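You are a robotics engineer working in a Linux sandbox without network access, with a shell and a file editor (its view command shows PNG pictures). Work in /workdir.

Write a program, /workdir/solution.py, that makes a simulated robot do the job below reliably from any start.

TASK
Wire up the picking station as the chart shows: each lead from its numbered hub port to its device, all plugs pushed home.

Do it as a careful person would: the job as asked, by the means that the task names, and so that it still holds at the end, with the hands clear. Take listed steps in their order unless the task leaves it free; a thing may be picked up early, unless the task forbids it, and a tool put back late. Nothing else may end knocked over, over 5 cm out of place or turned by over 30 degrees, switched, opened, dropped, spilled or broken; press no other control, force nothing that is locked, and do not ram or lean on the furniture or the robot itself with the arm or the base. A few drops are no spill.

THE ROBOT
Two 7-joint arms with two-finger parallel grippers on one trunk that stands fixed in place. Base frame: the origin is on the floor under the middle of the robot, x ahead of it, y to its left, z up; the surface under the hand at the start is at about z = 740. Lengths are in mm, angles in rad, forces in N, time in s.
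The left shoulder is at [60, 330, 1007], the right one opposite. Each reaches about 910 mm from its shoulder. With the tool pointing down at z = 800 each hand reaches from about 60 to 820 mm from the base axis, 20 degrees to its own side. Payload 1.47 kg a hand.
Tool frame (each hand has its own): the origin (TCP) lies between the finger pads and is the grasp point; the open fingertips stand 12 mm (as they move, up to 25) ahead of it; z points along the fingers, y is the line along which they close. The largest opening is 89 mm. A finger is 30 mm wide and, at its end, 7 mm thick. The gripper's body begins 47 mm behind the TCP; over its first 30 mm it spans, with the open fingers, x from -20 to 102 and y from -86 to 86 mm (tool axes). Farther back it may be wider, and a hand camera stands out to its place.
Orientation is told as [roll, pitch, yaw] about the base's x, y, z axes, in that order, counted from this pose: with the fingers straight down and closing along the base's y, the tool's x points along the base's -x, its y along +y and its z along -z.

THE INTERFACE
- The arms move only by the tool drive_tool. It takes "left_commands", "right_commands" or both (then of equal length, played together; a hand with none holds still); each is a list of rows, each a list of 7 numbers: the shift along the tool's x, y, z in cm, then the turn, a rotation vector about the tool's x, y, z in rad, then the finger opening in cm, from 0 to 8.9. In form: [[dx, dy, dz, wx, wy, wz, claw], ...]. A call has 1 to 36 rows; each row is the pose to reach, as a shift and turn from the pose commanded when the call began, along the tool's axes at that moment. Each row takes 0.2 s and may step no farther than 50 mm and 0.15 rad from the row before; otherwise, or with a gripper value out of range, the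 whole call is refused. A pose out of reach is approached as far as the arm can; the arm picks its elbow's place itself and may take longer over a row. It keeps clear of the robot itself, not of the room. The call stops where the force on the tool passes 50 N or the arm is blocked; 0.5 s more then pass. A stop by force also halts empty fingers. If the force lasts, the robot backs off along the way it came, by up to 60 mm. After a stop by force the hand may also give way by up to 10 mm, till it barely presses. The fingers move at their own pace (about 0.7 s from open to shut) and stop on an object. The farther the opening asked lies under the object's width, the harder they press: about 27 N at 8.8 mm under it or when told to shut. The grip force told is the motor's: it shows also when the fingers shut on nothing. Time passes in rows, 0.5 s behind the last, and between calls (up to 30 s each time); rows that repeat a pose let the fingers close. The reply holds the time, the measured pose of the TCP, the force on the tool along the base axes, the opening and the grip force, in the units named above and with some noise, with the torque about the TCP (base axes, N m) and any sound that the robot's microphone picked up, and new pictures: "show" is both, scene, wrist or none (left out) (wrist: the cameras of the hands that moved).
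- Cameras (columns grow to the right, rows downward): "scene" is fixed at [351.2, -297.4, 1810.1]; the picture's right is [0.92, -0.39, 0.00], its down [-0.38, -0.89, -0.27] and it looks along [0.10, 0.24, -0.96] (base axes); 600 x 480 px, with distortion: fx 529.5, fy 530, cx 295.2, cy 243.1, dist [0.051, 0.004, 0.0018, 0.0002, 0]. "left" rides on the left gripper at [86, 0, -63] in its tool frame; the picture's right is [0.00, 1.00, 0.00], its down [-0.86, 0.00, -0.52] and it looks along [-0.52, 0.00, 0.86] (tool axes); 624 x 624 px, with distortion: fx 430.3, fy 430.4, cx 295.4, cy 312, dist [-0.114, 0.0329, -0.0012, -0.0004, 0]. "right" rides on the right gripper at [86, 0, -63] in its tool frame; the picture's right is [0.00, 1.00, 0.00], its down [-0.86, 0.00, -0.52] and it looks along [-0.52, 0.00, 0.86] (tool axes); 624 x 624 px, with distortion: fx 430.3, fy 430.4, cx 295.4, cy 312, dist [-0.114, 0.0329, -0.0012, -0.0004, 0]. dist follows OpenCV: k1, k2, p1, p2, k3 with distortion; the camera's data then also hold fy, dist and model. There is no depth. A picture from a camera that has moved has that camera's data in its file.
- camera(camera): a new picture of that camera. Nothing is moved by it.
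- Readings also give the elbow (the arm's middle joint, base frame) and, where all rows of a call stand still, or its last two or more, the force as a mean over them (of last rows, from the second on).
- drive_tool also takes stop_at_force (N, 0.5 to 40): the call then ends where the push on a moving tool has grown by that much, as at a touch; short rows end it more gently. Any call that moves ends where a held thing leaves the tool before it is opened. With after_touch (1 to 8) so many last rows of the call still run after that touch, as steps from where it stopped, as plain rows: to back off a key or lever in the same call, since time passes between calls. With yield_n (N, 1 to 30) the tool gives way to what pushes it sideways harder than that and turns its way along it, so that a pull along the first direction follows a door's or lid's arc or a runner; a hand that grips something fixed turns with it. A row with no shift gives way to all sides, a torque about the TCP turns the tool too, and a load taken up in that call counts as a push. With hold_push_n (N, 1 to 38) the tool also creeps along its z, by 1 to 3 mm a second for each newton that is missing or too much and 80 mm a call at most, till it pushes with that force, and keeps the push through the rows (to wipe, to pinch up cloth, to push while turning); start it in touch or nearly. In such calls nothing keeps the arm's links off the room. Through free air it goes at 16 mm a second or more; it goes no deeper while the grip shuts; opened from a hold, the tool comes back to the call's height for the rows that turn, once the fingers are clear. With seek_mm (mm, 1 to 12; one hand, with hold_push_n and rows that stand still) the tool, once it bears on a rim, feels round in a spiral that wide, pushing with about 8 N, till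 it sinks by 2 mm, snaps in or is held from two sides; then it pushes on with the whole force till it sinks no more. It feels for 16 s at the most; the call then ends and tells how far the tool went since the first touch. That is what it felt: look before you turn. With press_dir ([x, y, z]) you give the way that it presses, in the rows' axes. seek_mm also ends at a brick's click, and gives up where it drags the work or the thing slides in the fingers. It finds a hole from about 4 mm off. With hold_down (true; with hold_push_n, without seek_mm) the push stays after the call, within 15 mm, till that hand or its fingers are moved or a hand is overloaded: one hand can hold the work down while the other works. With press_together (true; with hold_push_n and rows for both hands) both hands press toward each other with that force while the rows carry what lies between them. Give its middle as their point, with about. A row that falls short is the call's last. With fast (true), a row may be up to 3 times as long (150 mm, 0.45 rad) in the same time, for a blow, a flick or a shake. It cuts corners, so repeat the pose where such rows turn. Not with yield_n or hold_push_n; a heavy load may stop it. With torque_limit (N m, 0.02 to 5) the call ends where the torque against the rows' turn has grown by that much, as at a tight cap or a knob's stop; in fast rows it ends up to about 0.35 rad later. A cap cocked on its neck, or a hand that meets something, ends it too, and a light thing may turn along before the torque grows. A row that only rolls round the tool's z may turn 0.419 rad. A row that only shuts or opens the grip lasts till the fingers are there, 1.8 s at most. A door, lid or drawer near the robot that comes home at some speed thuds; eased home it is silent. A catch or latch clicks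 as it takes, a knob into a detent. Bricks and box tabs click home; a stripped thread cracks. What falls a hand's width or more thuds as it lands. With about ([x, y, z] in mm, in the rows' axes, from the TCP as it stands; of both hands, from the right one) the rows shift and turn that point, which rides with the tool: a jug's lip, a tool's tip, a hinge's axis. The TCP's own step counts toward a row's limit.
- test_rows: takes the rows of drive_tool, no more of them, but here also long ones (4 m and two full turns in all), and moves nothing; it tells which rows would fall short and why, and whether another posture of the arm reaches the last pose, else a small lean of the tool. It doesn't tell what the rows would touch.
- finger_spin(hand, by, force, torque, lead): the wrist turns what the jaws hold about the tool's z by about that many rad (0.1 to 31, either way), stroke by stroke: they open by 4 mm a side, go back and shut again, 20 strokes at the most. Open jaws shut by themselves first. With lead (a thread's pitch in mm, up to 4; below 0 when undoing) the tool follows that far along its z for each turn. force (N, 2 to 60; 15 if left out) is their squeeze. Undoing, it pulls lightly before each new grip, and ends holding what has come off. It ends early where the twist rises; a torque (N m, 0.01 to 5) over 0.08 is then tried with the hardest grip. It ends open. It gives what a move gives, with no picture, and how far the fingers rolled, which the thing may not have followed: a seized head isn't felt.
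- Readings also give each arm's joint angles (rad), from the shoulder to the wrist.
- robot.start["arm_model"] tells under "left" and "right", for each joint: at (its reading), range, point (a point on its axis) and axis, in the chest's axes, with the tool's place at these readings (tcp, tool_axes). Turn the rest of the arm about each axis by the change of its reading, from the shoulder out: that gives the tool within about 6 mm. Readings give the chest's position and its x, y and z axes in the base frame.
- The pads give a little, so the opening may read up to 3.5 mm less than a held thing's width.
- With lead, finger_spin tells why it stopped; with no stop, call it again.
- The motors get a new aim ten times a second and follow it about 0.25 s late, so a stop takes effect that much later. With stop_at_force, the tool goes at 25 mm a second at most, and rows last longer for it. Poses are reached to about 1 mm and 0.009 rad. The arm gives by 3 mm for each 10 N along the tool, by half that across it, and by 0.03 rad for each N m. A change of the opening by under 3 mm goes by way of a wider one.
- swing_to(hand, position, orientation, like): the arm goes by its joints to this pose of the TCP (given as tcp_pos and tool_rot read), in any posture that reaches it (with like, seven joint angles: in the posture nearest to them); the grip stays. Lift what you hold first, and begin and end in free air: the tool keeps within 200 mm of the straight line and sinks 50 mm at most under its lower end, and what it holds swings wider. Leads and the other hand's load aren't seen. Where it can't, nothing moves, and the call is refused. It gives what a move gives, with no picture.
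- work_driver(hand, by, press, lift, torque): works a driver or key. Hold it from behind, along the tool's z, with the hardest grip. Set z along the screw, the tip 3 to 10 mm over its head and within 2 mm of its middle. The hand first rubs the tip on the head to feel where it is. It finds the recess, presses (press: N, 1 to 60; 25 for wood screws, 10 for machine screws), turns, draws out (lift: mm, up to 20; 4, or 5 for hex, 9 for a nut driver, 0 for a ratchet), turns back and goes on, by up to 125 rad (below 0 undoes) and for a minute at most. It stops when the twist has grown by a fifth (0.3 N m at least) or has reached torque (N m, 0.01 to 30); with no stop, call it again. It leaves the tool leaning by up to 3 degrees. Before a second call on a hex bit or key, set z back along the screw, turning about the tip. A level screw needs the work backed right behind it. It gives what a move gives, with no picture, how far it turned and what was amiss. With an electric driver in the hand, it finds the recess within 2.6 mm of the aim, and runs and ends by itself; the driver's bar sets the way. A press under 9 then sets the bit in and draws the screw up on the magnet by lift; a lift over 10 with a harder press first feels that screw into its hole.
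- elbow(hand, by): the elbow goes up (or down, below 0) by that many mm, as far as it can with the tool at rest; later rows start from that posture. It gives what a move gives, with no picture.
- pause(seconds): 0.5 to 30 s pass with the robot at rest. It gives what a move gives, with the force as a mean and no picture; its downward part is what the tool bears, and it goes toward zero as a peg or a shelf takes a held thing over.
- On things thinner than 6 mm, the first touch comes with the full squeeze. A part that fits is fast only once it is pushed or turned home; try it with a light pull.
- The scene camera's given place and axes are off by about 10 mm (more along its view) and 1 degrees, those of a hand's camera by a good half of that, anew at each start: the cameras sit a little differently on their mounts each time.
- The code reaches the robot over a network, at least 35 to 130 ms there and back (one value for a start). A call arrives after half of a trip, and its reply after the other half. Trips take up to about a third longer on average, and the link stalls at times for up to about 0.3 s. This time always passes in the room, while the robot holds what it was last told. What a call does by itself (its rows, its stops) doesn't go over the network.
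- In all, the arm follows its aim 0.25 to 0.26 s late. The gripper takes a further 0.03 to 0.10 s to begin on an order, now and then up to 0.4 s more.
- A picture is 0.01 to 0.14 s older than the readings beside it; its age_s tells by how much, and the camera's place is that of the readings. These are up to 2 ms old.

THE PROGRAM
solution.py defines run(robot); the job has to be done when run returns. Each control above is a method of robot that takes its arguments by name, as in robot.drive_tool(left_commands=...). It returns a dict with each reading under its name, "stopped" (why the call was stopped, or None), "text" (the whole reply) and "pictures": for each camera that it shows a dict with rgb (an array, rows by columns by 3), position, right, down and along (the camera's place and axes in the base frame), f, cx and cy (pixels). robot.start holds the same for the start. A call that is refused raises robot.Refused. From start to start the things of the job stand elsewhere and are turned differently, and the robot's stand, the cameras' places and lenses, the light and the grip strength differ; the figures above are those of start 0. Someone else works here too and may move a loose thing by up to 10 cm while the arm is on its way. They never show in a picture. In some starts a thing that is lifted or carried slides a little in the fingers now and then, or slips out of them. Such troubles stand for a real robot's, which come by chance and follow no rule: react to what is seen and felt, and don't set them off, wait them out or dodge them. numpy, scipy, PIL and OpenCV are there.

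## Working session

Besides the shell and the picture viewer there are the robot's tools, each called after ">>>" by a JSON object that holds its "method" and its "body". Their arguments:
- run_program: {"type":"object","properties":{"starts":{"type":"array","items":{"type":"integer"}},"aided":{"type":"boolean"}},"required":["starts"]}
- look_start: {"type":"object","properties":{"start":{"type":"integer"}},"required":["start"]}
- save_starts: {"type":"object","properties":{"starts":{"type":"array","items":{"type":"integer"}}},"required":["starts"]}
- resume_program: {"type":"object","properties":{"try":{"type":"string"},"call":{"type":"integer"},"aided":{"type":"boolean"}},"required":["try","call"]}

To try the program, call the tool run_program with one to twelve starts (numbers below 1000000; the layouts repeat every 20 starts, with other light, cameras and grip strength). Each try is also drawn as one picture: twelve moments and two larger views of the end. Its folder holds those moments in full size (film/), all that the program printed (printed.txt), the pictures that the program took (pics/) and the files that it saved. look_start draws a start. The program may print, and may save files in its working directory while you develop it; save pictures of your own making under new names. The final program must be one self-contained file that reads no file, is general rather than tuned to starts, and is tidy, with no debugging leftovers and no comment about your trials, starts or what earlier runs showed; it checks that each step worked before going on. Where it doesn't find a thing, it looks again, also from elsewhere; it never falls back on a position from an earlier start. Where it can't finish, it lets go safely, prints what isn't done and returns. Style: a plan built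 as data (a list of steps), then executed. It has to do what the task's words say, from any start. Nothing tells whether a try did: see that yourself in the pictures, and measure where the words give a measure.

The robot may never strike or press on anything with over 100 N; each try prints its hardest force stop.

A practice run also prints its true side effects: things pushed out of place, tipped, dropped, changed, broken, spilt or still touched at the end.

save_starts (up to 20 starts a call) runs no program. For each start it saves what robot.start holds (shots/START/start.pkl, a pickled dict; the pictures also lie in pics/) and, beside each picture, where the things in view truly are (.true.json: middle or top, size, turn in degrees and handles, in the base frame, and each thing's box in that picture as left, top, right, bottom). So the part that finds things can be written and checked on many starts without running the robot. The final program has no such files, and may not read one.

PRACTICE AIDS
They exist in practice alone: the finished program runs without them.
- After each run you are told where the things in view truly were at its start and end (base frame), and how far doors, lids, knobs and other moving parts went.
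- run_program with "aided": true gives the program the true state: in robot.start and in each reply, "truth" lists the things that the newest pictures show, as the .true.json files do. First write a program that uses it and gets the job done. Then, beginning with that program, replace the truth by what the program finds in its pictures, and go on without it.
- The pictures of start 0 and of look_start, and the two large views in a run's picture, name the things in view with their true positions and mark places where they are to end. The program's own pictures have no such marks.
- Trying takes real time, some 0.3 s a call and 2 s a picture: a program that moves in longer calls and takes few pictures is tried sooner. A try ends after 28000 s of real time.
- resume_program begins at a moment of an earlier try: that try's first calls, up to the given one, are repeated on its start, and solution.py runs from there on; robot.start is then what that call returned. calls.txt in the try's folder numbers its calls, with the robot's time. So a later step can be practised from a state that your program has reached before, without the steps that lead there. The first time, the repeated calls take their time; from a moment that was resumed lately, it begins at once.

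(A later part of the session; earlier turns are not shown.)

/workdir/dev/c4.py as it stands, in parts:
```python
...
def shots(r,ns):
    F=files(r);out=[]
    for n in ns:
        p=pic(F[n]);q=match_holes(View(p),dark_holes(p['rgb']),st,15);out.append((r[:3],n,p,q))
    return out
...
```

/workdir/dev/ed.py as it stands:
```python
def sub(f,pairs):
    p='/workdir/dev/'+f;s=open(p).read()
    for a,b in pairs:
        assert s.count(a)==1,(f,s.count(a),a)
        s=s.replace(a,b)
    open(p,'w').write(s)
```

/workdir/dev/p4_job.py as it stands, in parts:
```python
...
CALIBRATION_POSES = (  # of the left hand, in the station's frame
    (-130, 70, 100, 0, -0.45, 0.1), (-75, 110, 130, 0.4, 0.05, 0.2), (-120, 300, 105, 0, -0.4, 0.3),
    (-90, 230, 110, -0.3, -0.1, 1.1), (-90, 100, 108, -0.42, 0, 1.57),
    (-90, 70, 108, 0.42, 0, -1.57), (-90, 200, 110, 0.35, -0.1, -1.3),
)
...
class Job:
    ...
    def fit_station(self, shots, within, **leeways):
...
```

```bash
cd /workdir/dev; sed -n 1,330p p4_job.py
```

```text
# ---------------------------------------------------------------- the steps

SEARCH_POSES = ((330, 70, 1020, 0, -0.3, 0), (280, 160, 1020, 0, -0.4, 0), (430, 120, 1000, 0, -0.3, 0))
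CALIBRATION_POSES = (  # of the left hand, in the station's frame
    (-130, 70, 100, 0, -0.45, 0.1), (-75, 110, 130, 0.4, 0.05, 0.2), (-120, 300, 105, 0, -0.4, 0.3),
    (-90, 230, 110, -0.3, -0.1, 1.1), (-90, 100, 108, -0.42, 0, 1.57),
    (-90, 70, 108, 0.42, 0, -1.57), (-90, 200, 110, 0.35, -0.1, -1.3),
)
CLOSE_LOOKS = (  # of the hand, from the plug: away from the camera, sideways, up
    (-10, 55, 115), (55, 0, 115), (-10, -55, 115),
)
DETOUR = 4.0     # cost of laying a plug down first
ATTEMPTS = 5     # for each socket and stage
TUGS = 3         # for each lead
ROUNDS = 4
CARRY_HEIGHT = 100.0
PUSH = 18.0
TIPPING_ROLL = 0.95  # that lays a plug flat which stands on its edge


class Job:
    def __init__(self, robot):
        self.robot = robot
        self.hands = [Hand(robot, "left"), Hand(robot, "right")]
        self.station = None
        self.seated = {}     # socket: colour
        self.last_left = {}  # colour: how far to the left its loose plugs were last seen
        self.laid = {}       # colour: the spot where a plug was laid aside, and its socket
        self.begun = set()   # the leads whose wiring has begun
        self.failed = []     # grips that did not work in this step
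        self.tugs = dict.fromkeys(CHART, 0)
        self.tipping = itertools.cycle((TIPPING_ROLL, -TIPPING_ROLL))
        self.inspected = False

    # ------------------------------------------------------------ getting about

    def rest(self, hand):
        """Bring an arm to its side, into its usual posture."""
        pose = mirrored(REST, hand.sign)
        if not hand.is_at(pose, 30):
            hand.move(*hand.route(pose))
        if not hand.is_at(pose, 30) or np.abs(hand.joints - REST_JOINTS).max() > 0.9:
            print("  swing", hand.side, hand.pose, hand.joints)  # DEV
            if hand.pose[2] < pose[2] - 80:
                hand.move(at_height(hand.pose, pose[2] - 80))
            if hand.pose[2] < TABLE_LEVEL + 90:
                raise Trouble(f"the {hand.side} hand does not come up from the table")
            hand.swing(pose, REST_JOINTS)

    def use(self, hand):
        """Get the other arm out of this one's way, and unwind this one if its shoulder is twisted far."""
        for other in self.hands:
            if other is not hand:
                self.rest(other)
        if np.abs(hand.joints[[0, 2]]).max() > 2:
            self.rest(hand)
        return hand

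    def hand_for(self, pose):
        return self.use(min(self.hands, key=lambda hand: np.linalg.norm(hand.span(pose))))

    def see(self, hand, pose):
        """A labelled picture from this pose, without the plugs that are home."""
        view = hand.look(pose).classify(self.station)
        for socket, colour in self.seated.items():
            corners = lattice((BOOT_END - 2, BODY[0]), (-11.5, 11.5), (-9.5, 9.5))
            view.hide(place(self.station.seat(socket), corners), colour)
        return view

    def withdraw(self):
        """Let go of whatever a hand holds near the table, and lift the hands clear."""
        for hand in self.hands:
            if hand.opening == 0:
                if hand.width > 1:
                    low = at_height(hand.pose, TABLE_LEVEL + FINGER_TIP + 6)
                    hand.move(off_the_table(low, PLUG_OPENING, self.station), step=5, stop_at_force=3)
                hand.give_way()
                hand.grip(max(PLUG_OPENING, hand.width + 6))
            for options in [{"stop_at_force": 4}] * 3 + [{"step": 4}]:
                if hand.pose[2] < TABLE_LEVEL + TRAVEL_HEIGHT - 30:
                    hand.move(at_height(hand.pose, TABLE_LEVEL + TRAVEL_HEIGHT - 20), **options)
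                    hand.give_way()

    def park(self):
        self.withdraw()
        for hand in self.hands:
            self.rest(hand)

    def recover(self, trouble):
        print(trouble)
        try:
            self.park()
        except Trouble as further:
            print(further)

    # ------------------------------------------------------------ the station

    def measure_station(self):
        for hand in self.hands:
            hand.mount = np.zeros(6)
        self.find_station()
        self.calibrate()

    def find_station(self):
        views = (hand.view(self.robot.start) for hand in self.hands if self.station is None)
        further = (self.use(hand).look(mirrored(pose, hand.sign)) for hand in self.hands for pose in SEARCH_POSES)
        for view in itertools.chain(views, further):
            matched, station = recognise_station(view)
            print("station", matched)  # DEV
            if matched > 5.5:
                self.station = station
                return
        raise Trouble("the row of sockets was not found")

    def calibrate(self):
        """Measure the station and both cameras' mounts from close pictures of the sockets."""
        shots = []
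        for hand in self.hands:
            self.use(hand)
            for pose in CALIBRATION_POSES:
                picture = hand.look(self.station.pose_at(*mirrored(pose, hand.sign))).picture
                shots.append((hand.side, picture, dark_holes(picture["rgb"])))
        for chosen, within in ((shots[::len(CALIBRATION_POSES)], 22), (shots, 16), (shots, 8)):
            self.fit_station(chosen, within, leeway=10)
        self.station = Station(*self.station.pose[:2], self.feel_table(), self.station.heading)
        if self.fit_station(shots, 3, leeway=0.15, wobble=0.07) > 0.6:
            raise Trouble("the sockets do not lie as expected")

    def fit_station(self, shots, within, **leeways):
        mounts = {hand.side: hand.mount for hand in self.hands}
        sightings = [(side, picture, match_holes(View(picture, mounts[side]), holes, self.station, within))
                     for side, picture, holes in shots]
        if any(np.mean([len(pairs) for side, _, pairs in sightings if side == own]) < 1.5 for own in mounts):
            raise Trouble("too few sockets were seen from close by")
        sightings = [sighting for sighting in sightings if sighting[2]]
        self.station, mounts, error = adjust(self.station, mounts, sightings, **leeways)
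        print("calibration", self.station.pose * [1, 1, 1, 0, 0, 1000], round(error, 2), *[m * [1, 1, 1, 1e3, 1e3, 1e3] for m in mounts.values()], [len(s[2]) for s in sightings])  # DEV
        for hand in self.hands:
            hand.mount = mounts[hand.side]
        return error

    def feel_table(self):
        """Touch a bare spot with the fingertips. Returns the table's level."""
        view = self.overview(-250)
        spots = place(self.station.pose, lattice(np.arange(-170, -79, 10), np.arange(-400, -99, 10), [0]))
        patch = lattice(*[np.arange(-32, 33, 2)] * 2, [0])
        taken = (view.label_at(view.project(spots[:, None] + patch)[0]) != BARE).sum(1)
        for spot in spots[taken.argsort()[:40:15]]:
            touch = np.r_[spot + [0, 0, FINGER_TIP], 0, 0, -np.pi / 2]
            hand = self.hand_for(touch)
            hand.opening = PLUG_OPENING
            hand.approach(lifted(touch, 20))
            stopped = hand.move(lifted(touch, -6), step=1.5, hold=2, stop_at_force=3)["stopped"]
            level = hand.pose[2] - FINGER_TIP
            print("  table", level, hand.force, hand.pose)  # DEV
            self.withdraw()
            if stopped and abs(level - self.station.table) < 2.5:
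                return level
        raise Trouble("the table was not felt where it was seen")

    # ------------------------------------------------------------ finding loose plugs

    def overview(self, left, ahead=70, up=260):
        """Look out over the table from above the sockets."""
        pose = self.station.pose_at(-ahead, left, up, yaw=np.pi)
        hand = self.hand_for(pose)
        hand.opening = WIDE_OPEN
        return self.see(hand, pose)

    def sightings(self, colour):
        """Yield (plugs, view) for each overview that shows loose plugs of this colour, doubtful ones late."""
        first = self.last_left.get(colour, midway(colour))
        lefts = [first, *sorted((-400, -200, 0, 200, 400), key=lambda left: abs(left - first))]
        for ahead, up in ((70, 260), (170, 200)):
            doubtful = []
            for left in lefts:
                view = self.overview(left, ahead, up)
                plugs = find_plugs(view, colour, self.station)
                seen_at = self.station.local(plugs[0].pose[:3])[1] if plugs else left
                if abs(seen_at - left) > 150:
                    view = self.overview(np.clip(seen_at, -400, 400), ahead, up)
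                    plugs = find_plugs(view, colour, self.station)
                self.report("overview", plugs, view)  # DEV
                if plugs and min(map(self.doubt, plugs)) < DOUBTFUL:
                    yield plugs, view
                elif plugs:
                    doubtful.append((plugs, view))
            yield from sorted(doubtful, key=lambda sighting: min(map(self.doubt, sighting[0])))

    def doubt(self, plug):
        """A plug's misfit, and more for each grip that failed at its place."""
        return plug.misfit + 0.07 * sum(plug.gap(grip.spot) < 10 for grip in self.failed)

    def examine(self, plug):
        """Measure a plug from close by. Returns it with the clutter around it, or None if it is not there."""
        hand = self.hand_for(np.r_[plug.pose[:2], self.station.table + 60, 0, 0, 0])
        hand.opening = PLUG_OPENING
        yaw = hand.middle_yaw(plug.pose)
        yaw += np.clip(wrap(plug.pose[5] + np.pi - yaw), -2.1, 2.1)
        views, corners = [], place(plug.pose, BODY_CORNERS)
        for offset in CLOSE_LOOKS:
            pose = compose(np.r_[plug.pose[:2], self.station.table, 0, 0, yaw], np.r_[offset, 0, 0, 0])
            for _ in range(12):
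                if self.station.hides(corners[self.station.in_front(corners) > 2], place(pose, CAMERA)).any():
                    pose[:3] -= 7 * self.station.inward
            while self.station.clearance(place(pose, gripper_shell(hand.opening))) < 15:
                pose[:3] += [0, 0, 8] - 2 * self.station.inward
            views.append(self.see(hand, pose))
        fits = [fit for colour in CHART for fit in measure_plugs(views, colour, self.station, plug.pose)]
        self.report("close", fits, views[-1])  # DEV
        own = [fit for fit in fits if fit.colour == plug.colour and fit.gap(plug.pose) < 45]
        if not own:
            return None
        plug = min(own, key=lambda fit: fit.misfit + max(fit.gap(plug.pose) - 10, 0) / 100)
        others = [fit for fit in fits if fit.gap(plug.pose) > 12 or fit.colour not in (plug.colour, "white")]
        return plug, clutter_around(plug, views, others + self.seated_plugs(), self.station)

    def seated_plugs(self):
        return [Plug(colour, self.station.seat(socket), 0.0) for socket, colour in self.seated.items()]

    def open_sockets(self, colour):
        return sorted((socket for socket in CHART[colour] if socket not in self.seated), key=SOCKETS.get)

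    def drag(self, plug, socket):
        """From 1, where a loose lead would be dragged along behind this plug, to -1, where it would unfold."""
        loose = len(self.open_sockets(plug.colour)) == 2
        return loose * np.sin(plug.pose[5] - self.station.heading) * np.sign(SOCKETS[socket] - midway(plug.colour))

    def pair_off(self, plugs):
        """Give each plug of a lead an open socket, so that the lead's legs do not cross."""
        colour = plugs[0].colour
        sockets = self.open_sockets(colour)
        plugs = sorted((plug for plug in plugs if plug.misfit < plugs[0].misfit + 0.2), key=self.doubt)
        if len(sockets) < 2:
            return [(plug, sockets[0]) for plug in plugs]
        spot, socket = self.laid.get(colour, (None, None))
        if socket and min(plug.gap(spot) for plug in plugs) < 35:
            plugs.sort(key=lambda plug: plug.gap(spot))
            sockets.sort(key=lambda other: other != socket)
        elif len(plugs) < 2:
            sockets.sort(key=lambda other: self.drag(plugs[0], other))
        elif plugs[0].to_the_left(plugs[1].pose) < plugs[1].to_the_left(plugs[0].pose):
            plugs.reverse()
        return list(zip(plugs, sockets))

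    def locate(self, colour, sockets):
        """Find a loose plug for one of these sockets, the handier of two: it, its clutter, its socket and an overview."""
        def effort(pair):
            plug, socket = pair
            clutter = solid_clutter([other for other in plugs if other is not plug])
            cost = self.choose_grip(plug, clutter, socket, DETOUR)[0] + 2.2 * self.drag(*pair) + 12 * self.doubt(plug)
            ahead = self.station.in_front(plug.pose[:3])
            return cost + ahead / 80 - max(ELBOW_ROOM - 20 - ahead, 0) / 4

        for plugs, view in self.sightings(colour):
            for plug, socket in sorted(self.pair_off(plugs), key=effort):
                found = socket in sockets and self.examine(plug)
                if found:
                    self.last_left[colour] = self.station.local(found[0].pose[:3])[1]
                    return (*found, socket, view)
        return None

    def in_the_way(self, colour):
        """Like locate, for a plug of another lead that lies where this lead is going to hang."""
        def distance(pair):
            return self.station.beside_loop(colour, pair[0].pose[:3])

        view = self.overview(midway(colour))
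        leads = [find_plugs(view, other, self.station) for other in CHART if other != colour and self.open_sockets(other)]
        self.report("room", sum(leads, []), view)  # DEV
        for plug, socket in sorted((pair for plugs in leads if plugs for pair in self.pair_off(plugs)), key=distance):
            found = self.doubt(plug) < DOUBTFUL and distance((plug, socket)) < 1.05 and self.examine(plug)
            if found:
                return (*found, socket, view)
        return None

    def follow(self, plug, view):
        """The course of this plug's lead, or None, with the overview that shows it."""
        ends = [self.station.seat(socket) for socket in CHART[plug.colour] if socket in self.seated]
        ends += [twin.pose for twin in find_plugs(view, plug.colour, self.station) if twin.gap(plug.pose) > 13.5]
        if not ends:
            return None, view
        cable = follow_cable(view, plug, ends[0], self.station)
        if cable is None:
            lefts = self.station.local([plug.pose[:3], place(plug.pose, [-220, 0, 0]), ends[0][:3]])[:, 1]
            view = self.overview(np.clip((lefts.min() + lefts.max()) / 2, -400, 400), up=310)
            cable = follow_cable(view, plug, ends[0], self.station)
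        return cable, view

    # ------------------------------------------------------------ handling loose plugs

    def choose_grip(self, plug, clutter, socket, detour):
        """The least cost, its grip, and whether the plug is to go straight into the socket with that grip."""
        seat = self.station.seat(socket)
        best = (np.inf, None, False)
        for grip in grips_for(plug, self.hands, clutter, self.station):
            cost = grip.cost + 1.5 * sum(map(grip.likeness, self.failed))
            if cost + detour < best[0]:
                best = (cost + detour, grip, False)
            cost += grip.hand.strain(seat)
            if cost < best[0] and grip.plugs_in(plug, seat, self.station):
                best = (cost, grip, True)
        return best

    def pick(self, plug, grip):
        """Shut the fingers on the plug. Returns its pose in the hand."""
        hand = self.use(grip.hand)
        hand.opening = grip.hold.opening
        hand.approach(backed_off(grip.pose, 20))
        hand.move(grip.pose, step=5, hold=1, stop_at_force=6)
        if not hand.is_at(grip.pose, 2.5):
            raise Trouble("the fingers did not get down beside the plug")
        hand.settle(grip.pose)
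        hand.grip(0)
        print("  gripped", hand.pose - hand.wound(grip.pose), hand.width, hand.force)  # DEV
        least, most = WIDTHS[grip.hold.part]
        if not least < hand.width < most:
            width = hand.width
            hand.grip(grip.hold.opening)
            raise Trouble(f"the fingers shut to {width:.0f} mm, not on the plug's {grip.hold.part}")
        held = grip.held(plug, hand.pose)
        if grip.hold.part == "sides" and hand.width > SQUARE_GRIP:  # off the table, the plug turns flat to the fingers
            hand.move(lifted(hand.pose, 10), step=5, hold=3, stop_at_force=6)
            print("  squared", hand.width)  # DEV
        return held

    def carry(self, hand, target, level):
        """Bring the hand with its plug over the target, at this level or above, without tugging at the cable."""
        width, shell = hand.width, gripper_shell(PLUG_OPENING)
        way = np.linspace(hand.pose, hand.wound(target), 20)
```

```bash
cd /workdir/dev; sed -n 330,600p p4_job.py; cat p5_dev.py; cat build.py; cat lg.sh; cat tr.py
```

```text
        way = np.linspace(hand.pose, hand.wound(target), 20)
        while level < TABLE_LEVEL + TRAVEL_HEIGHT and any(
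                self.station.clearance(place(at_height(pose, level), shell)) < 4 for pose in way):
            level += 10
        hand.go(at_height(hand.pose, level), at_height(target, level), step=15, hold=1, stop_at_force=6)
        if hand.width < min(width, 2 * BODY[1]) - 2:
            raise Trouble("the plug slipped out of the fingers")

    def put_down(self, hand, target, opening):
        """Carry the held plug low to where the hand is at the target, and let go."""
        self.carry(hand, target, max(hand.pose[2], target[2] + 25))
        hand.move(lifted(target, 8), step=10, stop_at_force=4)
        hand.move(target, step=3, stop_at_force=3)
        hand.grip(opening)
        hand.move(backed_off(hand.pose, 18), step=6, stop_at_force=6)

    def lay_aside(self, plug, grip, held, socket, view, roll):
        """Lay the held plug down in the open, rolled by so much, where it can be taken for its socket."""
        hand, seat = grip.hand, self.station.seat(socket)
        opening = min(grip.hold.opening, hand.width + 8)
        for spot in free_spots(plug, view, self.station, self.begun)[:1000]:
            target = off_the_table(compose(spot + [0, 0, 0, roll, 0, 0], invert(held)), opening, self.station)
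            handy = any(other.carries(compose(spot, HALF_TURN), compose(seat, HALF_TURN)) for other in self.hands)
            if (handy and hand.carries(grip.pose, target)
                    and self.station.clearance(place(target, gripper_shell(opening))) > 5):
                print("  lay aside at", self.station.local(spot[:3]), spot[5], roll)  # DEV
                self.laid[plug.colour] = spot, socket
                return self.put_down(hand, target, opening)
        raise Trouble("there is no free place to lay the plug")

    def slide_out(self, plug, grip):
        """Slide the held plug away from the station. The fingers push the lead's other plug along."""
        by = ELBOW_ROOM - self.station.in_front(plug.pose[:3])
        grip.hand.move(lifted(grip.pose, 1) - np.r_[by * self.station.inward, 0, 0, 0], step=5, stop_at_force=5)
        grip.hand.grip(grip.hold.opening)
        grip.hand.move(backed_off(grip.hand.pose, 18), step=6, stop_at_force=6)

    def tug(self, hand, first, last):
        """Pinch a cable that lies on the table and draw it along."""
        self.use(hand).opening = CABLE_OPENING
        hand.approach(lifted(first, 20))
        hand.move(first, step=5, hold=1, stop_at_force=4)
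        hand.grip(0)
        print("  pinched", hand.pose - hand.wound(first), hand.width, hand.force)  # DEV
        if hand.width > 1:
            hand.move(at_height(first, last[2]), last, step=8, stop_at_force=5)
        print("  tugged", hand.pose - hand.wound(last), hand.width, hand.force)  # DEV
        self.withdraw()

    def unthread(self, plug, view):
        """If this lead is threaded through a finished one, draw it back out. Returns whether it was moved."""
        colour = plug.colour
        finished = [other for other in CHART if not self.open_sockets(other) and side_by_side(colour, other)]
        if not finished or self.tugs[colour] >= TUGS:
            return False
        cable, view = self.follow(plug, view)
        print("  followed", CALLS[0], None if cable is None else {other: passes_under(view, cable, other, self.station) for other in CHART if other != colour and passes_under(view, cable, other, self.station)}, round(follow_cable.cost, 1))  # DEV
        if cable is None:
            return False
        courses = (cable, cable[::-1])[:len(self.open_sockets(colour))]
        passes = [(passes_under(view, course, other, self.station), course) for course in courses for other in finished]
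        threaded = [(crossings[0], course) for crossings, course in passes if len(crossings) % 2]
        for crossing, course in sorted(threaded, key=lambda entry: entry[0]):
            for tug in tugs_for(course, crossing, colour, view, self.hands, self.station):
                print("  tug", crossing, tug[0].side, self.station.local(tug[1][:3]), self.station.local(tug[2][:3]), tug[1][5])  # DEV
                self.tugs[colour] += 1
                self.tug(*tug)
                return True
        return False

    # ------------------------------------------------------------ sockets

    def push_home(self, hand, home):
        """Push the held plug in, till the hand is at home or past it. Returns whether the plug snapped in."""
        reply = hand.move(home + np.r_[10 * self.station.inward, 0, 0, 0], step=1.5, hold=2, stop_at_force=PUSH)
        print("  pushed", hand.pose - hand.wound(home), hand.force, reply.get("heard"), bool(reply["stopped"]))  # DEV
        if "snap" not in reply.get("heard", "") and reply["stopped"] and hand.width > WIDTHS["sides"][0]:
            direction = self.station.inward @ turn(hand.pose[3:]) @ TOOL_AXES
            reply = hand.drive([hand.aim] * 3, hold_push_n=PUSH, seek_mm=4, press_dir=direction.tolist())
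            print("  sought", hand.pose - hand.wound(home), hand.force, reply.get("heard"), reply["stopped"])  # DEV
        return "snap" in reply.get("heard", "") and (home - hand.pose)[:3] @ self.station.inward < 5

    def plug_in(self, plug, grip, held, socket):
        """Take the held plug to its socket and push it home. If that fails, put it back."""
        hand, seat = grip.hand, self.station.seat(socket)
        ready = compose(before_socket(seat, plug.colour), invert(held))
        level = self.station.table + CARRY_HEIGHT
        try:
            self.carry(hand, ready, level)
            hand.go(ready, step=10, hold=1, stop_at_force=6)
            hand.settle(ready)
            if not self.push_home(hand, compose(seat, invert(held))):
                hand.move(ready, step=5)
                hand.move(at_height(ready, level), step=15, stop_at_force=6)
                raise Trouble(f"the plug did not go into {socket}")
        except Trouble:
            if hand.width > WIDTHS["sides"][0]:
                self.put_down(hand, lifted(grip.pose, 2), grip.hold.opening)
            raise
        self.seated[socket] = plug.colour
        hand.grip(PLUG_OPENING)
        aside = unplace(seat, compose(hand.pose, held)[:3])[1]
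        self.station = Station(*self.station.pose_at(0, 0.25 * np.clip(aside, -1.5, 1.5), 0)[[0, 1, 2, 5]])

    def handle(self, plug, clutter, socket, view, detour):
        """Plug a plug in, or lay it in the open if that costs less. Returns whether it was laid down."""
        cost, grip, direct = self.choose_grip(plug, clutter, socket, detour)
        if not grip:
            raise Trouble(f"no hand gets at the {plug.colour} plug")
        print("  grip", socket, grip.hand.side, grip.hold.part, grip.hold.spot, grip.hold.opening, grip.pose, round(grip.cost, 2), round(cost, 2), direct)  # DEV
        try:
            held = self.pick(plug, grip)
            on_edge = grip.hold.part == "sides" and grip.hand.width < BODY[1] + BODY[2]
            roll = next(self.tipping) if on_edge and plug.colour in FLAT_TIPPED else 0
            direct = direct and not roll and grip.hand.width <= SQUARE_GRIP
            if direct:
                self.plug_in(plug, grip, held, socket)
            elif grip.hold.part == "ends":
                self.slide_out(plug, grip)
            else:
                self.lay_aside(plug, grip, held, socket, view, roll)
            self.withdraw()
        except Trouble as trouble:
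            self.failed.append(grip)
            self.recover(f"{plug.colour} lead: {trouble}")
            return False
        return not direct

    def make_room(self, colour):
        """Move other leads' plugs out from where this lead is going to hang."""
        self.begun.add(colour)
        self.failed = []
        for _ in range(4):
            found = self.open_sockets(colour) and self.in_the_way(colour)
            if not found:
                return
            self.handle(*found, detour=0)

    def wire(self, colour, sockets):
        """Plug a lead into these sockets. The more often a plug was laid aside, the less that is preferred."""
        self.failed, detours = [], dict.fromkeys(sockets, DETOUR)
        for _ in range(ATTEMPTS * len(sockets)):
            if all(socket in self.seated for socket in sockets):
                return
            self.inspected = False
            found = self.locate(colour, sockets)
            if not found:
                raise Trouble(f"no loose {colour} plug was found")
            plug, _, socket, view = found
            if not self.unthread(plug, view):
                detours[socket] += 1.5 * self.handle(*found, detours[socket])

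    def press_again(self, socket, out):
        """Grip a plug that sticks out of its socket by so much and push it. Returns whether it is there."""
        pose = compose(self.station.seat(socket), np.array([-6.5 - out, 0, 0, 0, 0.17, np.pi]))
        pose = backed_off(pose, FINGER_TIP - 4)
        hand = self.hand_for(pose)
        hand.opening = PLUG_OPENING
        hand.approach(lifted(pose, 25))
        hand.go(pose, step=5, hold=1, stop_at_force=5)
        hand.grip(0)
        there = hand.width > WIDTHS["sides"][0]
        if there:
            hand.move(pose + np.r_[(out + 8) * self.station.inward, 0, 0, 0], step=1.5, hold=2, stop_at_force=PUSH)
        print("  pressed again", socket, there, hand.pose - hand.wound(pose), hand.force)  # DEV
        hand.grip(PLUG_OPENING)
        self.withdraw()
        return there

    def inspect(self):
        """Look down on the sockets: press home what sticks out, and note what is missing."""
        if self.inspected:
            return
        checked = True
        for left in (295, 70, -70, -295):
            pose = self.station.pose_at(-85, left, 160, pitch=0.3, yaw=np.pi)
            hand = self.hand_for(pose)
            hand.opening = WIDE_OPEN
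            view = hand.look(pose).classify(self.station)
            for socket, colour in list(self.seated.items()):
                if abs(SOCKETS[socket] - left) > 100 or SOCKETS[socket] * left < 0:
                    continue
                out = sticks_out(view, colour, self.station.seat(socket))
                print("  inspect", socket, out and round(out, 1), CALLS[0])  # DEV
                try:
                    if (out is None or out > 2) and not self.press_again(socket, out or 0):
                        del self.seated[socket]
                except Trouble as trouble:
                    checked = False
                    self.recover(f"{socket}: {trouble}")
        self.inspected = checked

    def report(self, what, plugs, view):  # DEV
        print(f"  {what} #{CALLS[0]}", " ".join(f"{p.colour[:2]}{self.station.local(p.pose[:3]).round(1).tolist()}r{p.pose[3]:.2f}p{p.pose[4]:.2f}h{np.degrees(wrap(p.pose[5])):.0f}m{p.misfit:.2f}" for p in plugs))  # DEV


@dataclass(frozen=True)
class Step:
    name: str
    arguments: tuple = ()
    tries: int = 2
    vital: bool = False


def make_plan():
    """Measure the station, wire each lead and look the work over. Later rounds mend what is amiss."""
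    wiring = []
    for colour, sockets in STAGES:
        if sockets == CHART[colour]:
            wiring.append(Step("make_room", (colour,)))
        wiring.append(Step("wire", (colour, sockets)))
    return [Step("measure_station", tries=3, vital=True), *(wiring + [Step("inspect")]) * ROUNDS, Step("park")]


def execute(job, step):
    """Returns whether the step went through."""
    for _ in range(step.tries):
        try:
            dev_step(job, step.name, step.arguments)  # DEV
            getattr(job, step.name)(*step.arguments)
            return True
        except Trouble as trouble:
            job.recover(trouble)
    return False


def run(robot):
    robot = Recorder(robot)  # DEV
    job = Job(robot)
    plan = make_plan()
    plan = dev_plan(job, plan)  # DEV
    for step in plan:
        if not execute(job, step) and step.vital:
            break
    dev_step(job, "end", ())  # DEV
    if STEPS: return print("seated", job.seated)  # DEV
    for colour, sockets in CHART.items():
        for socket in sockets:
            if socket not in job.seated:
                print(f"Not done: the {colour} lead is not plugged into {socket}")


# ---- development only
import time as _time, json as _json
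np.set_printoptions(precision=2, suppress=True, linewidth=220)
CALLS = [0]; LAST = [-1]
class Recorder:
    def __init__(self, robot):
        self.r = robot; self.start = robot.start; self.Refused = robot.Refused; self.t = robot.start["time_s"]; self.f = open("trace.txt", "w")
    def __getattr__(self, name):
        def call(**kw):
            rep = getattr(self.r, name)(**kw); CALLS[0] += 1; self.t = rep.get("time_s", self.t)
            odd = [l for l in rep["text"].split("\n") if "reach" in l or "left the" in l or "slip" in l or "blocked" in l or "passes" in l or "over 50" in l]
            if odd: print("   !", CALLS[0], odd)
            if rep.get("heard"): print("   heard", CALLS[0], rep["heard"])
            side = "left" if "left_commands" in kw or kw.get("hand") == "left" or kw.get("camera") == "left" else "right"
            self.f.write(_json.dumps(dict(n=CALLS[0], name=name, side=side, rows=len(kw.get(side + "_commands", [])), opt={k: v for k, v in kw.items() if "commands" not in k},
                t=self.t, stopped=rep.get("stopped"), **{k[len(side) + 1:]: v for k, v in rep.items() if k.startswith(side + "_")}), default=lambda a: np.asarray(a).tolist()) + "\n"); self.f.flush()
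            return rep
        return call
def dev_step(job, name, arguments):
    if name not in ("wire", "make_room") or job.open_sockets(arguments[0]): print(f"== {name} {arguments} call {CALLS[0]} t {job.robot.t}")
    LAST[0] = CALLS[0]
    if job.station is not None:
        with open("states.txt", "a") as f:
            f.write(_json.dumps(dict(call=CALLS[0], step=[name, list(arguments)], station=[*job.station.pose[:3], job.station.heading], seated=job.seated, last_left=job.last_left, begun=list(job.begun), laid={c: [s.tolist(), k] for c, (s, k) in job.laid.items()},
                hands=[dict(mount=h.mount.tolist(), yaw=h.pose[5], opening=h.opening) for h in job.hands])) + "\n")
def dev_plan(job, plan):
    if RESUME:
        job.station = Station(*RESUME["station"]); job.seated = RESUME["seated"]; job.last_left = RESUME["last_left"]; CALLS[0] = RESUME["call"]; job.begun = set(RESUME["begun"]); job.laid = {c: (np.array(s), k) for c, (s, k) in RESUME["laid"].items()}
        for h, s in zip(job.hands, RESUME["hands"]):
            h.mount = np.array(s["mount"]); h.opening = s["opening"]
        if experiment:
            experiment(job); return []
        if PLAN: return [Step(p[0], tuple(p[1:])) for p in PLAN]
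        plan = plan[_json.loads(_json.dumps([[p.name, p.arguments] for p in plan])).index(RESUME["step"]):]
    return plan[:STEPS] if STEPS else plan
"""build.py final | dev [steps [run call]]"""
import sys,json,glob,os
src=''.join(open(f'/workdir/dev/{p}').read() for p in ('p1_model.py','p2_see.py','p3_hand.py','p4_job.py'))
if sys.argv[1]=='final':
    out='\n'.join(l for l in src.split('\n') if not l.endswith('# DEV'))
    while '\n\n\n\n' in out: out=out.replace('\n\n\n\n','\n\n\n')
else:
    steps=int(sys.argv[2]) if len(sys.argv)>2 else 0
    res=None
    if len(sys.argv)>3:
        d=glob.glob(f'/workdir/runs/{sys.argv[3]}*')[0]
        res=[s for s in map(json.loads,open(d+'/states.txt')) if s['call']==int(sys.argv[4])][-1]
        print(d,res['step'])
    out=src+open('/workdir/dev/p5_dev.py').read()+f'STEPS = {steps}\nRESUME = {res!r}\n'
    out+=open(os.environ['EXP']).read() if 'EXP' in os.environ else 'experiment = None\n'
    out+=f'PLAN = {os.environ.get("PLAN")}\n'
    open('/workdir/dev/s.py','w').write(out)
open('/workdir/solution.py','w').write(out)
#!/bin/bash
# compact log
grep -v "heard .* snap" /workdir/runs/$1*/printed.txt | awk '!(($1=="grip") && $0==p){print} {p=$0}' | sed -E 's/ \[[-0-9., e]+, [-0-9., e]+\]$//; s/stopped in row 3 \((left|right) hand\): //; s/; the commanded pose.*//; s/r0.00p0.00//g; s/, 6.5\]/]/g; s/  +/ /g; s/hand out of reach, approached as far as the arm can: //' | cut -c1-${2:-190}
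"""tr.py RUN first last : trace lines;  pic(run,n) gives the picture of call n"""
import sys,json,glob,os,numpy as np
from PIL import Image
def rundir(r): return sorted(glob.glob(f'/workdir/runs/{r}*'))[0]
def trace(r): return [json.loads(l) for l in open(rundir(r)+'/trace.txt')]
def files(r):
    T=[t for t in trace(r) if t['name']=='camera' or t['opt'].get('show') in('wrist',)]
    F=[f for f in sorted(glob.glob(rundir(r)+'/pics/*.png'),key=lambda f:int(os.path.basename(f).split('_')[0])) if not os.path.basename(f).startswith('000') and 'scene' not in f]
    F=F[len(F)-len(T):] if len(F)>len(T) else F
    return {t['n']:f for t,f in zip(T,F)}
def pic(f):
    j=json.load(open(f[:-4]+'.json'))
    j={k:(np.array(v) if isinstance(v,list) else v) for k,v in j.items()}
    j['rgb']=np.array(Image.open(f).convert('RGB'));return j
def states(r): return [json.loads(l) for l in open(rundir(r)+'/states.txt')]
if __name__=='__main__':
    if sys.argv[1]=='pics':
        F=files(sys.argv[2]);ns=[int(a) for a in sys.argv[4:]];size=int(sys.argv[3])
        import mont
        ns=[min(F,key=lambda k:abs(k-n)) for n in ns]
        mont.mont([Image.open(F[n]).convert('RGB').rotate(180).resize((size,size),Image.LANCZOS) for n in ns],'/workdir/v/a.png',min(len(ns),max(1,1900//size)),ns)
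    else:
      for t in trace(sys.argv[1]):
        if int(sys.argv[2])<=t['n']<=int(sys.argv[3]): print(t['n'],t['side'][0],t['rows'],t['t'],t.get('tcp_pos'),t.get('tool_rot'),'F',t.get('force'),'T',t.get('wrist_torque'),'w',t.get('width'),'el',t.get('elbow'),{k:v for k,v in t['opt'].items() if v!='none'},(t['stopped'] or '')[:60])
```

```bash
cd /workdir/dev; cat w10.py | head -60; ls /workdir/runs | tail -12; df -h /workdir | tail -1
```

```text
import pickle,tr,sys,glob,os,io,contextlib
from s import *
class R: start=pickle.load(open('../shots/12/start.pkl','rb')); Refused=Exception
for d in sorted(glob.glob('../runs/01[457]*')):
    r=os.path.basename(d);F=tr.files(r);T={t['n']:t for t in tr.trace(r)}
    S=[tr.pic(f) for f in sorted(glob.glob(d+'/pics/000_*.png')) if 'scene' not in f]
    ns=sorted(F);it=iter(S+[tr.pic(F[n]) for n in ns[:3]]);k=-2
    for p in it:
        k+=1
        m,st=recognise_station(View(p))
        if m>5.5: break
    ns=ns[max(k,0):][:14]
    shots=[(T[n]['side'],tr.pic(F[n]),dark_holes(tr.pic(F[n])['rgb'])) for n in ns]
    for dx,dy in ((0,0),(12,5),(-12,-5)) if r!='017_start73' else ((0,0),(-6,0),(30,0)):
        job=Job(R);job.station=Station(st.pose[0]+dx,st.pose[1]+dy,740,st.heading);E=[]
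        try:
          with contextlib.redirect_stdout(io.StringIO()):
            for chosen,within in ((shots[::7],22),(shots,16),(shots,8)): E.append(round(job.fit_station(chosen,within,leeway=10),2))
        except Trouble as t: E.append(t)
        print(r,st.pose[:2]+[dx,dy],E,job.station.pose[:3])
015_start52
015_start57
015_start65
015_start78
016_start52
017_start61
017_start66
017_start72
017_start73
017_start75
017_start79
018_start73
/dev/vda        252G  3.3G   78G   5% /
```

```bash
cd /workdir/dev; python3 - <<'E'
from ed import sub
sub('p4_job.py',[("""        for chosen, within in ((shots[::len(CALIBRATION_POSES)], 22), (shots, 16), (shots, 8)):
            self.fit_station(chosen, within, leeway=10)
""","""        frontal = shots[::len(CALIBRATION_POSES)]
        for chosen, within, leeway in ((frontal, 22, 3), (shots, 16, 10), (shots, 8, 10)):
            self.fit_station(chosen, within, leeway=leeway)
""")])
E
sed -i 's/for chosen,within in ((shots\[::7\],22),(shots,16),(shots,8)): E.append(round(job.fit_station(chosen,within,leeway=10),2))/for chosen,within,lw in ((shots[::7],22,3),(shots,16,10),(shots,8,10)): E.append(round(job.fit_station(chosen,within,leeway=lw),2))/' w10.py; python3 build.py dev; time python3 w10.py
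```

```text
014_start43 [592.76  55.83] [np.float64(0.04), np.float64(0.28), np.float64(0.28)] [595.08  50.38 739.17]
014_start43 [604.76  60.83] [np.float64(0.04), np.float64(0.28), np.float64(0.28)] [595.08  50.38 739.17]
014_start43 [580.76  50.83] [np.float64(0.04), np.float64(0.28), np.float64(0.28)] [595.08  50.38 739.17]
014_start45 [551.95 -46.07] [np.float64(0.03), np.float64(0.32), np.float64(0.32)] [544.83 -49.33 739.73]
014_start45 [563.95 -41.07] [np.float64(0.03), np.float64(0.32), np.float64(0.32)] [544.83 -49.33 739.73]
014_start45 [539.95 -51.07] [np.float64(0.03), np.float64(0.32), np.float64(0.32)] [544.83 -49.33 739.73]
014_start58 [ 599.57 -100.81] [np.float64(0.04), np.float64(0.36), np.float64(0.37)] [ 595.72 -100.04  739.11]
014_start58 [611.57 -95.81] [np.float64(0.04), np.float64(0.36), np.float64(0.37)] [ 595.72 -100.04  739.11]
014_start58 [ 587.57 -105.81] [np.float64(0.04), np.float64(0.36), np.float64(0.37)] [ 595.72 -100.04  739.11]
015_start52 [ 544.63 -102.65] [np.float64(0.03), np.float64(0.3), np.float64(0.3)] [ 545.32 -100.52  739.1 ]
015_start52 [556.63 -97.65] [np.float64(0.03), np.float64(0.3), np.float64(0.3)] [ 545.32 -100.52  739.1 ]
015_start52 [ 532.63 -107.65] [np.float64(0.03), np.float64(0.3), np.float64(0.3)] [ 545.32 -100.52  739.1 ]
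015_start57 [594.53 -48.27] [np.float64(0.03), np.float64(0.45), np.float64(0.44)] [593.28 -49.71 739.4 ]
015_start57 [606.53 -43.27] [np.float64(0.03), np.float64(0.45), np.float64(0.44)] [593.28 -49.71 739.4 ]
015_start57 [582.53 -53.27] [np.float64(0.03), np.float64(0.45), np.float64(0.44)] [593.28 -49.71 739.4 ]
015_start65 [548.38 -56.22] [np.float64(0.03), np.float64(0.3), np.float64(0.3)] [544.99 -50.3  739.47]
015_start65 [560.38 -51.22] [np.float64(0.03), np.float64(0.3), np.float64(0.3)] [544.99 -50.3  739.47]
015_start65 [536.38 -61.22] [np.float64(0.03), np.float64(0.3), np.float64(0.3)] [544.99 -50.3  739.47]
015_start78 [ 583.52 -101.38] [np.float64(0.03), np.float64(0.44), np.float64(0.44)] [593.61 -99.13 739.29]
015_start78 [595.52 -96.38] [np.float64(0.03), np.float64(0.44), np.float64(0.44)] [593.61 -99.13 739.29]
015_start78 [ 571.52 -106.38] [np.float64(0.03), np.float64(0.44), np.float64(0.44)] [593.61 -99.13 739.29]
017_start61 [637.89 -56.95] [np.float64(0.03), np.float64(0.24), np.float64(0.23)] [643.84 -49.46 740.32]
017_start61 [649.89 -51.95] [np.float64(0.03), np.float64(0.24), np.float64(0.23)] [643.84 -49.46 740.32]
017_start61 [625.89 -61.95] [np.float64(0.16), np.float64(0.32), np.float64(0.23)] [643.84 -49.46 740.32]
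017_start66 [487.07 -93.43] [np.float64(0.03), np.float64(0.34), np.float64(0.34)] [ 495.5  -100.17  738.8 ]
017_start66 [499.07 -88.43] [np.float64(0.03), np.float64(0.34), np.float64(0.34)] [ 495.5  -100.17  738.8 ]
017_start66 [475.07 -98.43] [np.float64(0.03), np.float64(0.34), np.float64(0.34)] [ 495.5  -100.17  738.8 ]
017_start72 [540.91 -92.31] [np.float64(0.04), np.float64(0.34), np.float64(0.31)] [543.59 -99.85 739.6 ]
017_start72 [552.91 -87.31] [np.float64(0.04), np.float64(0.34), np.float64(0.31)] [543.59 -99.85 739.6 ]
017_start72 [528.91 -97.31] [np.float64(0.04), np.float64(0.34), np.float64(0.31)] [543.59 -99.85 739.6 ]
017_start73 [527.18 -57.29] [np.float64(0.02), np.float64(0.26), np.float64(0.23)] [543.91 -49.48 739.53]
017_start73 [521.18 -57.29] [np.float64(0.02), np.float64(0.26), np.float64(0.23)] [543.91 -49.48 739.53]
017_start73 [557.18 -57.29] [np.float64(0.04), Trouble('too few sockets were seen from close by')] [537.54 -50.12 742.3 ]
017_start75 [ 640.34 -103.26] [np.float64(0.04), np.float64(0.25), np.float64(0.27)] [644.85 -98.99 739.34]
017_start75 [652.34 -98.26] [np.float64(0.04), np.float64(0.25), np.float64(0.27)] [644.85 -98.99 739.34]
017_start75 [ 628.34 -108.26] [np.float64(0.04), np.float64(0.25), np.float64(0.27)] [644.85 -98.99 739.34]
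017_start79 [ 543.46 -154.71] [np.float64(0.03), np.float64(0.37), np.float64(0.38)] [ 543.92 -150.95  740.1 ]
017_start79 [ 555.46 -149.71] [np.float64(0.03), np.float64(0.37), np.float64(0.38)] [ 543.92 -150.95  740.1 ]
017_start79 [ 531.46 -159.71] [np.float64(0.03), np.float64(0.37), np.float64(0.38)] [ 543.92 -150.95  740.1 ]
real	0m35.055s
user	0m36.118s
sys	0m0.656s
```

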